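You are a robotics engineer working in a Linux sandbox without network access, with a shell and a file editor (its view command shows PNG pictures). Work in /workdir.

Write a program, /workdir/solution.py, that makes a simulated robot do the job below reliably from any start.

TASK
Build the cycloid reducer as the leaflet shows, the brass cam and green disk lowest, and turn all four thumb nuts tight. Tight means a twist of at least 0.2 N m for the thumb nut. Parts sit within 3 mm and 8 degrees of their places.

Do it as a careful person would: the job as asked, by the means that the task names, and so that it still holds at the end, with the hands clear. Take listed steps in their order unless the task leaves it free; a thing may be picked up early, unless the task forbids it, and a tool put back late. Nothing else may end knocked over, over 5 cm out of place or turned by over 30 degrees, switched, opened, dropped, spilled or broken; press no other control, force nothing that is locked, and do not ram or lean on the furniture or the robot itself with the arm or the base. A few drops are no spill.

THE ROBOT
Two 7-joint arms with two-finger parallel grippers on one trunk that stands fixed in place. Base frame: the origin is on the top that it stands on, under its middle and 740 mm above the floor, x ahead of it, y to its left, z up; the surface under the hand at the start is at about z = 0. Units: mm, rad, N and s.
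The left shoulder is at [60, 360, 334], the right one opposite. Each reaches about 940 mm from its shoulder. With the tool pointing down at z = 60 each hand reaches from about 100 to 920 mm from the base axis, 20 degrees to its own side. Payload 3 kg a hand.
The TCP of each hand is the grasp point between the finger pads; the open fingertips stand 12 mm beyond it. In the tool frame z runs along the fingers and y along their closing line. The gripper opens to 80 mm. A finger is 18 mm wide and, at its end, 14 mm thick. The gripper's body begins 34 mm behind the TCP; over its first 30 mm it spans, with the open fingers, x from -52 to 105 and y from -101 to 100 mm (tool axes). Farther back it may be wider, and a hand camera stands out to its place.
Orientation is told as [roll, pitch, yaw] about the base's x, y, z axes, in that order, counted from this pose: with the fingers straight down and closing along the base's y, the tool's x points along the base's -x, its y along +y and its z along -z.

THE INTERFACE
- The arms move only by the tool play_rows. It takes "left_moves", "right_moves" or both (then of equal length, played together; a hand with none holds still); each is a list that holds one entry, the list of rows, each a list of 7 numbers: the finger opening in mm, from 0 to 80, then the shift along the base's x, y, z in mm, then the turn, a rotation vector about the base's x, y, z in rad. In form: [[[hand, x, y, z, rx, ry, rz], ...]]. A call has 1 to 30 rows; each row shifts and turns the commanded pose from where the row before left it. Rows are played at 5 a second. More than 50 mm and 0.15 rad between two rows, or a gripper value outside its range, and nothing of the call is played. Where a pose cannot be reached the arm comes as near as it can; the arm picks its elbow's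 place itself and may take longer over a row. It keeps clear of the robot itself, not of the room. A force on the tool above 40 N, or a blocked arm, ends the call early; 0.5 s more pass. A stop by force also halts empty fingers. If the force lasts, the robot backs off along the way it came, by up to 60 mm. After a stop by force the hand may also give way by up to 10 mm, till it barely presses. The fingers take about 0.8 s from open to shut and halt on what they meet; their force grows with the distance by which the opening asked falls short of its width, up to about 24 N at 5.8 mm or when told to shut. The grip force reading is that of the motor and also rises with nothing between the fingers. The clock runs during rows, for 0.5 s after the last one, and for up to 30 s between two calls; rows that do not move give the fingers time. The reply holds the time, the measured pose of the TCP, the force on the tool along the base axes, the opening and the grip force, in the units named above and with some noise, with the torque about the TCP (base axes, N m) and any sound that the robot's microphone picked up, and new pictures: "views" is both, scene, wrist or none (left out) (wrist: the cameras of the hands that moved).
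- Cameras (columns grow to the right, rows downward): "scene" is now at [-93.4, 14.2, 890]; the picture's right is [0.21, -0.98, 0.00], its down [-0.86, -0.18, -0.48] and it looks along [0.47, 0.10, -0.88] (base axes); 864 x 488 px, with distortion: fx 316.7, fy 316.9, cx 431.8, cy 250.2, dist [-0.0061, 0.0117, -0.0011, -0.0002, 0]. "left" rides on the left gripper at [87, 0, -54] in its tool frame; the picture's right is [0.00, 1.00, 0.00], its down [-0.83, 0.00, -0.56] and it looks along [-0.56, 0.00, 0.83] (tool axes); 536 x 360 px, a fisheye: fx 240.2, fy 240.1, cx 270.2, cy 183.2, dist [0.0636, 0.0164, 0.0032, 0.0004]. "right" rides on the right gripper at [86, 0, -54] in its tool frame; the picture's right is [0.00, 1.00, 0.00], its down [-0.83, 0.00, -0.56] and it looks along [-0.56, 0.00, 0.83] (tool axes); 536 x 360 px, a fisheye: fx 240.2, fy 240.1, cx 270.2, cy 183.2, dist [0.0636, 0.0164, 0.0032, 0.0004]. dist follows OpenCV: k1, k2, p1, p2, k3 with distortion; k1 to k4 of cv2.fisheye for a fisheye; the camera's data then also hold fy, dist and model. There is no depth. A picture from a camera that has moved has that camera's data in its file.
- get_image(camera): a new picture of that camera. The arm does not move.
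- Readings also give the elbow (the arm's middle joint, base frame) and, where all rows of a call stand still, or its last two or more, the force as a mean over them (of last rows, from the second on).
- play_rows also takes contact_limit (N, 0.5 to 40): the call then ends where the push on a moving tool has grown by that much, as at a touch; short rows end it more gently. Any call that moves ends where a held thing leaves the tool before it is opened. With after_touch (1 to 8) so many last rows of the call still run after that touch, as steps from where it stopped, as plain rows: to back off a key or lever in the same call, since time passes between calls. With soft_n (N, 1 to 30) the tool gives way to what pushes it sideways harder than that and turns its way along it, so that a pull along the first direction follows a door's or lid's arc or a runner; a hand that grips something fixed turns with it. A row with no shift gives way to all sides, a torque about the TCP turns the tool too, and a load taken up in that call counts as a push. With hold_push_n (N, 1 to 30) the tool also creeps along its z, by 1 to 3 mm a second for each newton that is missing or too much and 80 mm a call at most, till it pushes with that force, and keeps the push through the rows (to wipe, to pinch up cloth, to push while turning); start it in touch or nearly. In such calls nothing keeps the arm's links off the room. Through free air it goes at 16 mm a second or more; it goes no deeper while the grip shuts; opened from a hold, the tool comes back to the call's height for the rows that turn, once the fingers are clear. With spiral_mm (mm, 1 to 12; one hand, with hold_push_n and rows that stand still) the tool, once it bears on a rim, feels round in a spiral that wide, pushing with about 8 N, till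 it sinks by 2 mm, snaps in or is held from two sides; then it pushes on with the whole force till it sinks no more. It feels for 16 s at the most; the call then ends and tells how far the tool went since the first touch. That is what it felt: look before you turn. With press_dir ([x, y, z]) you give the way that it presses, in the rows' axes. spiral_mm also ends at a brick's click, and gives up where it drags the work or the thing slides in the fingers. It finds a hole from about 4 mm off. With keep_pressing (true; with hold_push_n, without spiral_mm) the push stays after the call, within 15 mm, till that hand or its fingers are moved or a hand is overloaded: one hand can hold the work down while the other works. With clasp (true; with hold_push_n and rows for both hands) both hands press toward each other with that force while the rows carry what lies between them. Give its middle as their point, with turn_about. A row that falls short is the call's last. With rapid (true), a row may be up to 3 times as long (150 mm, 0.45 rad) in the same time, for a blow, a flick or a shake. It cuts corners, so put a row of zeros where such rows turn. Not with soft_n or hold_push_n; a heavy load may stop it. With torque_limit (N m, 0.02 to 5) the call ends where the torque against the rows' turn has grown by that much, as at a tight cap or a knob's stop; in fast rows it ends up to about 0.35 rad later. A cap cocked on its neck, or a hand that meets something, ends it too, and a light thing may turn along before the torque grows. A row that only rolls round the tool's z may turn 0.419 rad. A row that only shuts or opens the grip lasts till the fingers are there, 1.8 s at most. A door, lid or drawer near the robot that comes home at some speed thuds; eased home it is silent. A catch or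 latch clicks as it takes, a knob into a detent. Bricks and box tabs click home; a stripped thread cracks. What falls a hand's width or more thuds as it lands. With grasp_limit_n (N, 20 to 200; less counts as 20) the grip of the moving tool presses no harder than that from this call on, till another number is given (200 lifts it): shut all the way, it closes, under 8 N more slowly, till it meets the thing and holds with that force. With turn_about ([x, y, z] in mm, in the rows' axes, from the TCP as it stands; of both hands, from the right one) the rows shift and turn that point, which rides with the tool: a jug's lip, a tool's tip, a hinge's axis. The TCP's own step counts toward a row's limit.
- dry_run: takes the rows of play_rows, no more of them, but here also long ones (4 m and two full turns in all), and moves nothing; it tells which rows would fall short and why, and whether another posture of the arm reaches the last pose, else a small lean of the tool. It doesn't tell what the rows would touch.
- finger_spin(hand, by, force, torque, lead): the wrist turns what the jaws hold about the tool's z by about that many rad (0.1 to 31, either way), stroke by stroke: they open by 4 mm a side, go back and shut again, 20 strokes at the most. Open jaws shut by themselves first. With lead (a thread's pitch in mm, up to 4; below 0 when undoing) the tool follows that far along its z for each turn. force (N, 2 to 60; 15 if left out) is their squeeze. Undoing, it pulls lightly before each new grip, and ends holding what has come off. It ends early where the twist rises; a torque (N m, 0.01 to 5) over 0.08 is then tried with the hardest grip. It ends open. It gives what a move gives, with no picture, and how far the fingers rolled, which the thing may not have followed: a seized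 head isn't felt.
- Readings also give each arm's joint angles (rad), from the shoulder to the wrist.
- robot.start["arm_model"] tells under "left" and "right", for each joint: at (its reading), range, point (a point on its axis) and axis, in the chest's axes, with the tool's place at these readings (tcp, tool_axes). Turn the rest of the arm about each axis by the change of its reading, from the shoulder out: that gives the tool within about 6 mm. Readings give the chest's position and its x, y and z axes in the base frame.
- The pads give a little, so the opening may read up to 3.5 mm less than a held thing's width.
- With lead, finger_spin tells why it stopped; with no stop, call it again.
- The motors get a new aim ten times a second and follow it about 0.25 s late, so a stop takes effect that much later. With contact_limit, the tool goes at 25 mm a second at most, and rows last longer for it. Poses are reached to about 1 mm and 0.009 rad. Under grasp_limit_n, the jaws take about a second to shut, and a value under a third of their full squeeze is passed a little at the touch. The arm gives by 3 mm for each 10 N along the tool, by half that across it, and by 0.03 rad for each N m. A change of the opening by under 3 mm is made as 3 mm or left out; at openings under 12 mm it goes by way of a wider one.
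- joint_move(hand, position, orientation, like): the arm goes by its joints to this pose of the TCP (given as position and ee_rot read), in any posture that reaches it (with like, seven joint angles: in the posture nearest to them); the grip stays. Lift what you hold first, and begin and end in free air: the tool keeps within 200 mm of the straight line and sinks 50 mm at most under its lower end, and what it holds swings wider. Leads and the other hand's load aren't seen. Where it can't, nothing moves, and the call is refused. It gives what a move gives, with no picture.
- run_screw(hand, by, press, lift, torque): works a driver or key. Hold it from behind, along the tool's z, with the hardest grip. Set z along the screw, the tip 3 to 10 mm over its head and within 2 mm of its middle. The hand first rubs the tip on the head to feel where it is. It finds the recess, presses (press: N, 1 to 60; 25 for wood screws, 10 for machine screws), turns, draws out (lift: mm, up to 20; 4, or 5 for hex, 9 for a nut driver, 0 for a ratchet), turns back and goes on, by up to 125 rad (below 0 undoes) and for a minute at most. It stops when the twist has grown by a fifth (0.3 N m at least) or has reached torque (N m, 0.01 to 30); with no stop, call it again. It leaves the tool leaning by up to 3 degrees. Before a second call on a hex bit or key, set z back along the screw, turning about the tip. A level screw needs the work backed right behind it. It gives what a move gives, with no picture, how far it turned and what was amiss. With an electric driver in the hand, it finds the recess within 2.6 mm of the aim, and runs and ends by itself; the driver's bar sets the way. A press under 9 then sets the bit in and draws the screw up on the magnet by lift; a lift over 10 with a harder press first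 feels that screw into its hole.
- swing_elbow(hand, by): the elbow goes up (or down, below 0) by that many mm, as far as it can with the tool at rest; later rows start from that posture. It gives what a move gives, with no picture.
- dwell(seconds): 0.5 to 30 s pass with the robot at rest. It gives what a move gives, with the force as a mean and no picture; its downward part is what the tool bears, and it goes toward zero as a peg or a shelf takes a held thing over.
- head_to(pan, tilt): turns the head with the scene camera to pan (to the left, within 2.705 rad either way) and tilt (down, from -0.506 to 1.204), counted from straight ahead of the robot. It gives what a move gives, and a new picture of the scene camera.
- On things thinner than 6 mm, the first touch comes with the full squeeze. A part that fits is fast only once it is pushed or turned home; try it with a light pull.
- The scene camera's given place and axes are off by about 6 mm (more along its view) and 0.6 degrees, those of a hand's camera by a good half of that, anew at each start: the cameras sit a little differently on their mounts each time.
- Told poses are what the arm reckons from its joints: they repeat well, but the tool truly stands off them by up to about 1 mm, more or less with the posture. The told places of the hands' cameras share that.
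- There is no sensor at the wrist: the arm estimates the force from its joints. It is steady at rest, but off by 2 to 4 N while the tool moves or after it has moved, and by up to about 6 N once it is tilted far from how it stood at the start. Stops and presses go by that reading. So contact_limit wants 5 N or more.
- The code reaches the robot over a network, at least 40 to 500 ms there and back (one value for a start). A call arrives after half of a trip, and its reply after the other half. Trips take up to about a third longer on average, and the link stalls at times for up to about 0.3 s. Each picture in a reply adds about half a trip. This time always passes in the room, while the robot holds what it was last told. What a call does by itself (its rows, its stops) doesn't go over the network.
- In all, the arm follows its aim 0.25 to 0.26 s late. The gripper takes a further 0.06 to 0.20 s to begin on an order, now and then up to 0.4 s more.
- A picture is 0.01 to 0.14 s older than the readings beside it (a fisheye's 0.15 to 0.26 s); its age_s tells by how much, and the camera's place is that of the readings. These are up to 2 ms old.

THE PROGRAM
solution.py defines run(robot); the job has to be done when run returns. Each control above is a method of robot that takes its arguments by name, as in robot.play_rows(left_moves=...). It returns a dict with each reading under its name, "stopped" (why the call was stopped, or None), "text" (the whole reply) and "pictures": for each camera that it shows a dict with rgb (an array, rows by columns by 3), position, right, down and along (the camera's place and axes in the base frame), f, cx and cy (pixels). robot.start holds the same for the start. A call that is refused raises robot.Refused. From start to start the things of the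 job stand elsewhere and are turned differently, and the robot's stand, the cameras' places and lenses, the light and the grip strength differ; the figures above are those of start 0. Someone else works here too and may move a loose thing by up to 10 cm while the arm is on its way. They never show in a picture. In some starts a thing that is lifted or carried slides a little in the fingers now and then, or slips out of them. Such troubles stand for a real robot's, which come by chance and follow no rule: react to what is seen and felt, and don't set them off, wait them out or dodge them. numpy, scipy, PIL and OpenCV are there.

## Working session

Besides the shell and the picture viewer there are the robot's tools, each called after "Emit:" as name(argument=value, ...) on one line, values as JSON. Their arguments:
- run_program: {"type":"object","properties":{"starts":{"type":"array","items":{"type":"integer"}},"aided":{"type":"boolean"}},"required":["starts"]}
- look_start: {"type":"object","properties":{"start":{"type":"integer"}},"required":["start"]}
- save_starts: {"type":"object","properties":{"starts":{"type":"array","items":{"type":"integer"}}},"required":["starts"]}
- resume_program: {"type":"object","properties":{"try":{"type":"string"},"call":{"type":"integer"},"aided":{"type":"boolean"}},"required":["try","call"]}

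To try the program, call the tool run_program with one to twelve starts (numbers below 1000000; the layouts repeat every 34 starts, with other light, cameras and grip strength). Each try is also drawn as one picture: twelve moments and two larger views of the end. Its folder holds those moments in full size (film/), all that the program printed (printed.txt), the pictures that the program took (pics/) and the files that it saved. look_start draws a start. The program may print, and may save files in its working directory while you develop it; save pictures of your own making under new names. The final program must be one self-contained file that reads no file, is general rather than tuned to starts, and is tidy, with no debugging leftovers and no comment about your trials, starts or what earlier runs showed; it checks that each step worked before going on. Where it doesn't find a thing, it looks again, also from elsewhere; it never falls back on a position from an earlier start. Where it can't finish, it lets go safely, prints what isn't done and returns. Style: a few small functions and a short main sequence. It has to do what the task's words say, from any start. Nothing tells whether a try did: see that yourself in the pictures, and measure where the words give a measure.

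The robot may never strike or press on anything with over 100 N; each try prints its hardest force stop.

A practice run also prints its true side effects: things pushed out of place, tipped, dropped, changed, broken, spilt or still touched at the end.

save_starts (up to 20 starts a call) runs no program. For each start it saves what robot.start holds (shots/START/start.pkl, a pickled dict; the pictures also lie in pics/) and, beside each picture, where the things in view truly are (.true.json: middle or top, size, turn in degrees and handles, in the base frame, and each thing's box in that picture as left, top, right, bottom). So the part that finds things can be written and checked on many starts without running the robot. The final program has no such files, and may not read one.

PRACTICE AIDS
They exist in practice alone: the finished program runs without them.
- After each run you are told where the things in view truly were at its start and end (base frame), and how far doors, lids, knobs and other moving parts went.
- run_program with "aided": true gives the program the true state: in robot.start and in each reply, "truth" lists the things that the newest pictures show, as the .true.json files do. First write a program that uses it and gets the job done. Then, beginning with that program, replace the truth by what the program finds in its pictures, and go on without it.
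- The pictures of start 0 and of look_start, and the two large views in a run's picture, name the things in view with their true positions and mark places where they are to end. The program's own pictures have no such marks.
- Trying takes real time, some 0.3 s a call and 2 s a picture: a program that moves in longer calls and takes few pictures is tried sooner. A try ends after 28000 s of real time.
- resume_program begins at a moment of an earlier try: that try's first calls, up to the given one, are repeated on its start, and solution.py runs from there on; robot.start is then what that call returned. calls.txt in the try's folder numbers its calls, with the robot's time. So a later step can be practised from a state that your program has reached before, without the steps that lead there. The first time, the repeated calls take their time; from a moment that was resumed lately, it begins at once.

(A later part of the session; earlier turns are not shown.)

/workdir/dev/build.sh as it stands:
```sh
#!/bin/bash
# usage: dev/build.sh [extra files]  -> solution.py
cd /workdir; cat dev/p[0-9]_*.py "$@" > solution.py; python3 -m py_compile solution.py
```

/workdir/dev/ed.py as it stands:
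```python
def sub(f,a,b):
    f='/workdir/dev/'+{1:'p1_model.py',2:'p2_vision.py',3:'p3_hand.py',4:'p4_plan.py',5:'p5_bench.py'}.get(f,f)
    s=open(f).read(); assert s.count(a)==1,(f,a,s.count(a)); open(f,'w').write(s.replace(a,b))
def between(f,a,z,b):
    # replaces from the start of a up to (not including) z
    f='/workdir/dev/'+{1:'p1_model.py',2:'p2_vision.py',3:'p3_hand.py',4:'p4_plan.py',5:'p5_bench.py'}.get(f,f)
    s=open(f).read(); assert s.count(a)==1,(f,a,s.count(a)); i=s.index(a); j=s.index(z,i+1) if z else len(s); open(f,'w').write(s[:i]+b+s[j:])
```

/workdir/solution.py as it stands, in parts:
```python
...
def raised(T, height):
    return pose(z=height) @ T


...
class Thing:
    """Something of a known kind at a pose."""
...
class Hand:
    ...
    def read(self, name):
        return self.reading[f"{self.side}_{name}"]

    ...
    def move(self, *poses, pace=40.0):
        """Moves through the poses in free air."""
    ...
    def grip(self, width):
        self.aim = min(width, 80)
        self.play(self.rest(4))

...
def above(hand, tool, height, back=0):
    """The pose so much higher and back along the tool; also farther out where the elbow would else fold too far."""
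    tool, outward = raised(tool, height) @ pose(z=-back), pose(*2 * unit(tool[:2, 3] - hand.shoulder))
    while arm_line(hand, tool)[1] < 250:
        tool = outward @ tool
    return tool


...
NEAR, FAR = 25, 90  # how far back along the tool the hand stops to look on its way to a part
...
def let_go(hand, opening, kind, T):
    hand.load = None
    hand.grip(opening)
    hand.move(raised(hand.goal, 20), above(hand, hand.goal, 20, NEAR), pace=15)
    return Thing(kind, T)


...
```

View /workdir/pics/a.png

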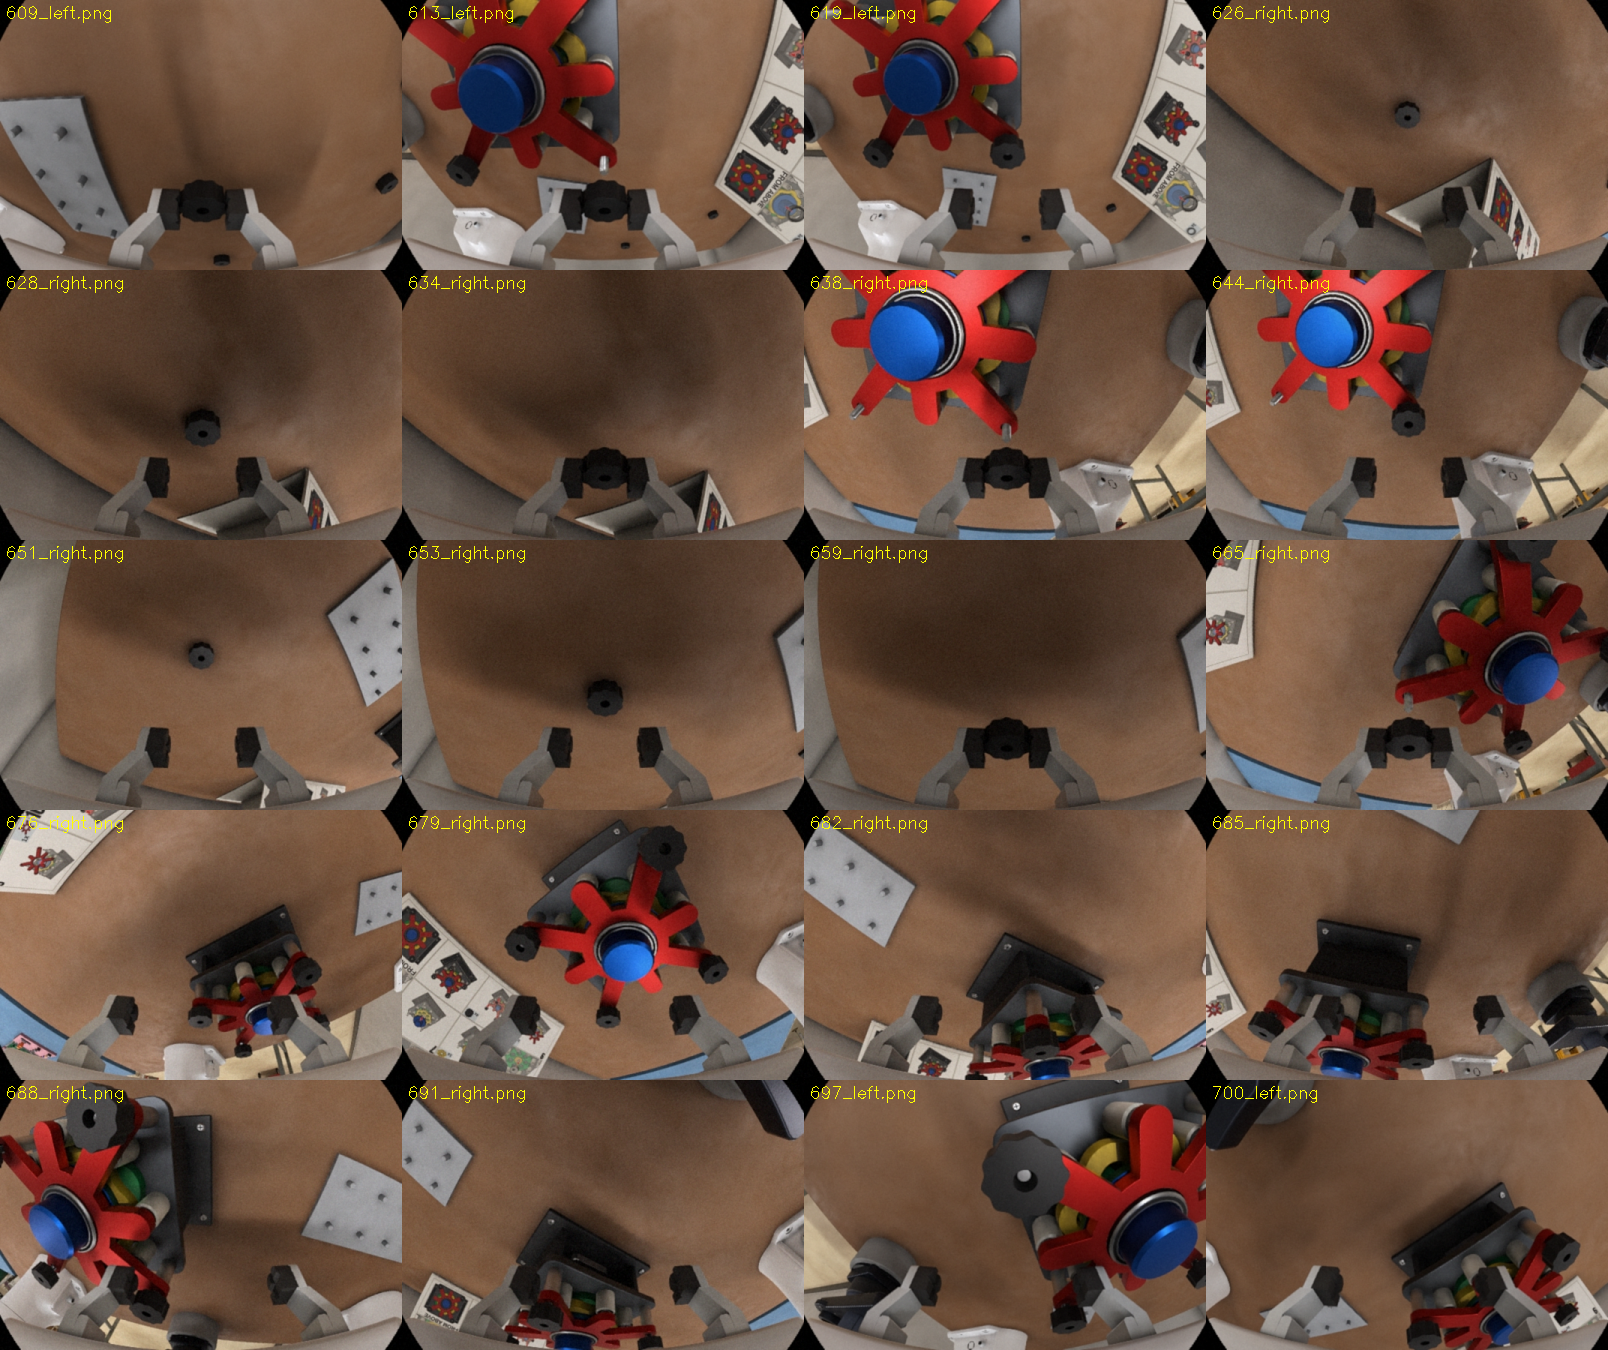

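View /workdir/pics/b.png

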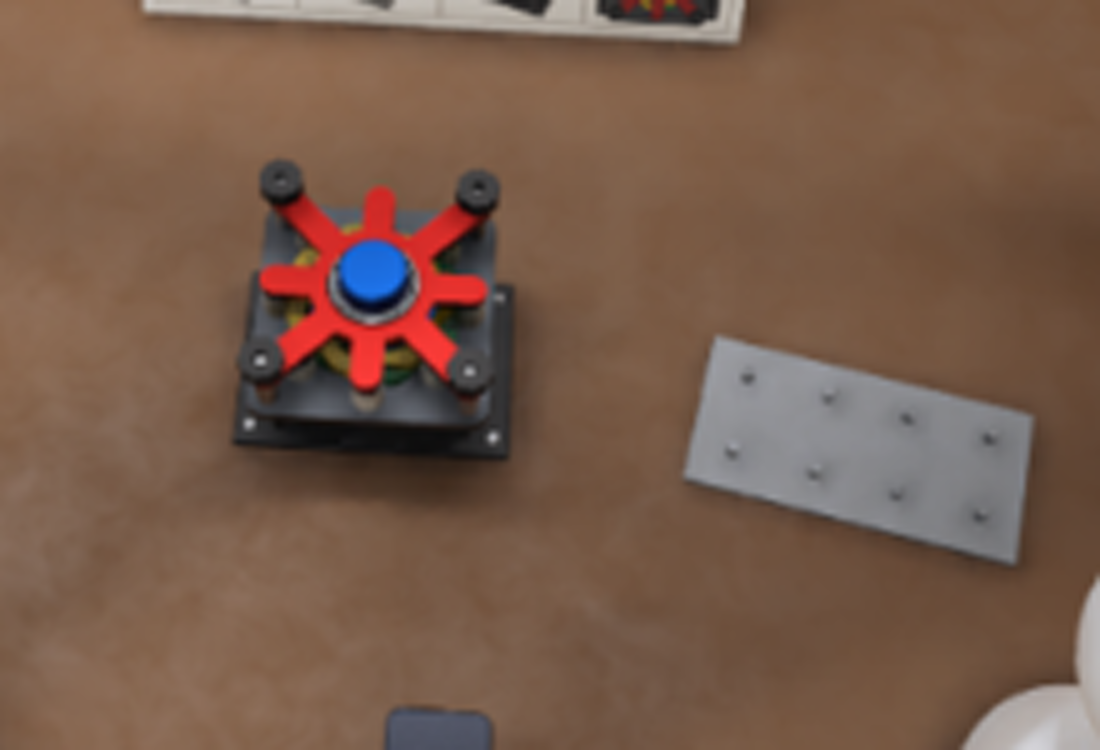

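```bash
cd /workdir; python3 - <<'E'
exec(open('/workdir/dev/ed.py').read())
sub(5,'''    hand.grip(opening)
    hand.move(raised(hand.goal, 20), above(hand, hand.goal, 20, NEAR), pace=15)
    return Thing(kind, T)''','''    hand.grip(opening)
    with suppress(Failed):  # the part stays where it was let go, wherever the hand ends up
        hand.move(raised(hand.goal, 20), above(hand, hand.goal, 20, NEAR), pace=15)
    return Thing(kind, T)''')
E
dev/build.sh; diff dev/final_055.py solution.py
```

```text
1535c1535,1536
<     hand.move(raised(hand.goal, 20), above(hand, hand.goal, 20, NEAR), pace=15)
---
>     with suppress(Failed):  # the part stays where it was let go, wherever the hand ends up
>         hand.move(raised(hand.goal, 20), above(hand, hand.goal, 20, NEAR), pace=15)
```

Emit:
run_program(starts=[473490,473524])

```text
start 473490: the program ran to its end; ended at 1876 s after 737 calls; force stops 0; side effects: none; picture: runs/056_start473490/film.png
truly, at the start (base frame, mm): ring roller middle [551.0, -229.0, 11.0], turned -83.0 degrees; ring roller middle [501.0, 163.0, 11.0], turned 41.0 degrees; ring roller middle [447.0, -114.0, 11.0], turned 61.0 degrees; ring roller middle [212.0, -190.0, 9.0], turned 76.0 degrees; ring roller middle [271.0, 242.0, 11.0], turned 150.0 degrees; ring roller middle [453.0, 47.0, 11.0], turned 84.0 degrees; ring roller middle [203.0, -7.0, 11.0], turned -33.0 degrees; ring roller middle [131.0, 14.0, 11.0], turned -26.0 degrees; brass cam middle [172.0, 211.0, 5.0], turned 172.0 degrees; lobed disk middle [378.0, 184.0, 4.0], turned 172.0 degrees; steel cam middle [149.0, 69.0, 5.0], turned -122.0 degrees; lobed disk middle [213.0, 462.0, 4.0], turned -147.0 degrees; output flange middle [451.0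, -18.0, 25.0], turned 177.0 degrees; ball bearing middle [300.0, -418.0, 6.0], turned -113.0 degrees; spider cover middle [483.0, 391.0, 4.0], turned 35.0 degrees; thumb nut middle [490.0, -119.0, 6.0], turned 99.0 degrees
truly, at the end (base frame, mm): ring roller middle [350.0, 90.0, 89.0], turned -85.0 degrees; ring roller middle [270.0, 90.0, 89.0], turned -8.0 degrees; ring roller middle [350.0, 10.0, 89.0], turned 138.0 degrees; ring roller middle [270.0, 10.0, 89.0], turned 152.0 degrees; ring roller middle [310.0, 106.0, 89.0], turned 142.0 degrees; ring roller middle [366.0, 50.0, 89.0], turned 89.0 degrees; ring roller middle [310.0, -6.0, 89.0], turned 1.0 degrees; ring roller middle [254.0, 50.0, 89.0], turned -59.0 degrees; lobed disk middle [310.0, 49.0, 82.0], turned -90.0 degrees; lobed disk middle [309.0, 51.0, 91.0], turned -92.0 degrees; output flange middle [310.0, 50.0, 105.0], turned 166.0 degrees; ball bearing middle [310.0, 50.0, 108.0], turned -45.0 degrees; spider cover middle [310.0, 50.0, 107.0], turned 0.0 degrees; thumb nut middle [367.0, -7.0, 117.0], turned 84.0 degrees; thumb nut middle [367.0, 107.0, 117.0], turned -9.0 degrees; thumb nut middle [253.0, -7.0, 117.0], turned -44.0 degrees
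The reducer is built and tight.

start 473524: the program ran to its end; ended at 1924 s after 714 calls; force stops 0; side effects: none; picture: runs/056_start473524/film.png
truly, at the start (base frame, mm): ring roller middle [551.0, -229.0, 11.0], turned -83.0 degrees; ring roller middle [501.0, 163.0, 11.0], turned 41.0 degrees; ring roller middle [447.0, -114.0, 11.0], turned 61.0 degrees; ring roller middle [212.0, -190.0, 9.0], turned 76.0 degrees; ring roller middle [271.0, 242.0, 11.0], turned 150.0 degrees; ring roller middle [453.0, 47.0, 11.0], turned 84.0 degrees; ring roller middle [203.0, -7.0, 11.0], turned -33.0 degrees; ring roller middle [131.0, 14.0, 11.0], turned -26.0 degrees; brass cam middle [172.0, 211.0, 5.0], turned 172.0 degrees; lobed disk middle [378.0, 184.0, 4.0], turned 172.0 degrees; steel cam middle [149.0, 69.0, 5.0], turned -122.0 degrees; lobed disk middle [213.0, 462.0, 4.0], turned -147.0 degrees; output flange middle [451.0, -18.0, 25.0], turned 177.0 degrees; ball bearing middle [300.0, -418.0, 6.0], turned -113.0 degrees; spider cover middle [483.0, 391.0, 4.0], turned 35.0 degrees; thumb nut middle [490.0, -119.0, 6.0], turned 99.0 degrees
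truly, at the end (base frame, mm): ring roller middle [349.0, 89.0, 89.0], turned -71.0 degrees; ring roller middle [350.0, 10.0, 89.0], turned 18.0 degrees; ring roller middle [270.0, 90.0, 89.0], turned 139.0 degrees; ring roller middle [270.0, 10.0, 89.0], turned -165.0 degrees; ring roller middle [310.0, 106.0, 89.0], turned 139.0 degrees; ring roller middle [366.0, 50.0, 89.0], turned 96.0 degrees; ring roller middle [254.0, 50.0, 89.0], turned 23.0 degrees; ring roller middle [310.0, -6.0, 89.0], turned -71.0 degrees; lobed disk middle [310.0, 48.0, 82.0], turned -90.0 degrees; lobed disk middle [309.0, 52.0, 91.0], turned -142.0 degrees; output flange middle [310.0, 50.0, 105.0], turned -142.0 degrees; ball bearing middle [310.0, 50.0, 108.0], turned -45.0 degrees; spider cover middle [310.0, 50.0, 107.0], turned 0.0 degrees; thumb nut middle [367.0, -7.0, 117.0], turned 79.0 degrees; thumb nut middle [367.0, 107.0, 117.0], turned -49.0 degrees; thumb nut middle [253.0, -7.0, 117.0], turned -48.0 degrees
The reducer is built and tight.
```

```bash
cd /workdir; python3 - <<'E'
import cv2,glob,numpy as np
R=[f'055_start{s}' for s in (303507,218006,844517,473490,451320,756485,166100,88397,436670,168689)]+['056_start473490','056_start473524']
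ims=[]
for r in R:
    im=cv2.imread(sorted(glob.glob(f'/workdir/runs/{r}/film/*.png'))[-1])
    b,g,rd=[im[:,:,i].astype(int) for i in range(3)]
    m=(rd>150)&(g<80)&(b<80); m[:140]=0; m[:,:170]=0; m[:,500:]=0
    ys,xs=np.nonzero(m); cx,cy=(int(np.median(xs)),int(np.median(ys))) if len(xs) else (320,200)
    a=cv2.resize(im[cy-50:cy+60,cx-55:cx+55],(280,280),interpolation=cv2.INTER_CUBIC)
    h=cv2.imread(sorted(glob.glob(f'/workdir/runs/{r}/pics/*.png'))[-1]); h=cv2.resize(h[:,88:448],(280,280),interpolation=cv2.INTER_AREA)
    c=np.hstack([a,h]); cv2.putText(c,r,(5,18),0,.55,(0,255,255),1); ims.append(c)
cv2.imwrite('/workdir/pics/a.png',np.vstack([np.hstack(ims[i:i+3]) for i in range(0,12,3)]))
E
cmp solution.py runs/056_start473524/solution.py && echo same-as-run; cat runs/055_start*/printed.txt | grep -c slipped; for d in runs/055_start*; do echo $d $(grep -c slipped $d/printed.txt); done
```

```text
same-as-run
6
runs/055_start166100 0
runs/055_start168689 0
runs/055_start218006 0
runs/055_start303507 2
runs/055_start436670 1
runs/055_start451320 0
runs/055_start473490 2
runs/055_start756485 1
runs/055_start844517 0
runs/055_start88397 0
```

View /workdir/pics/a.png

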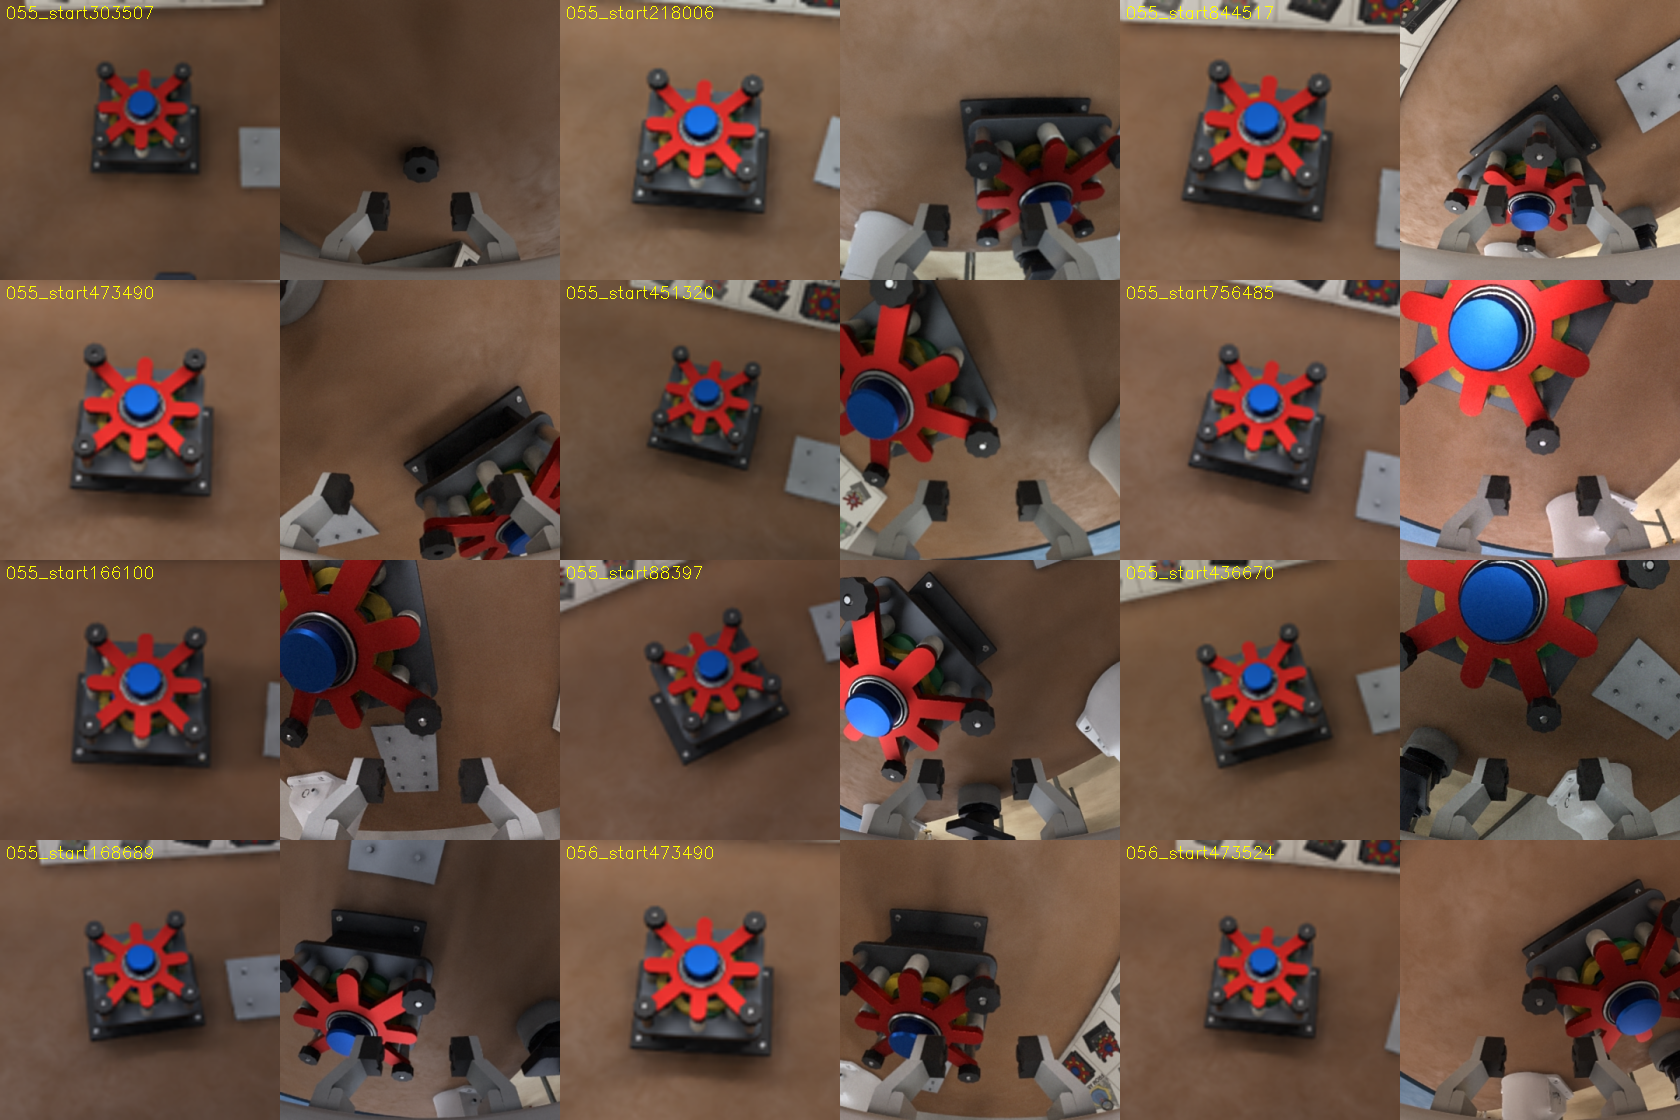

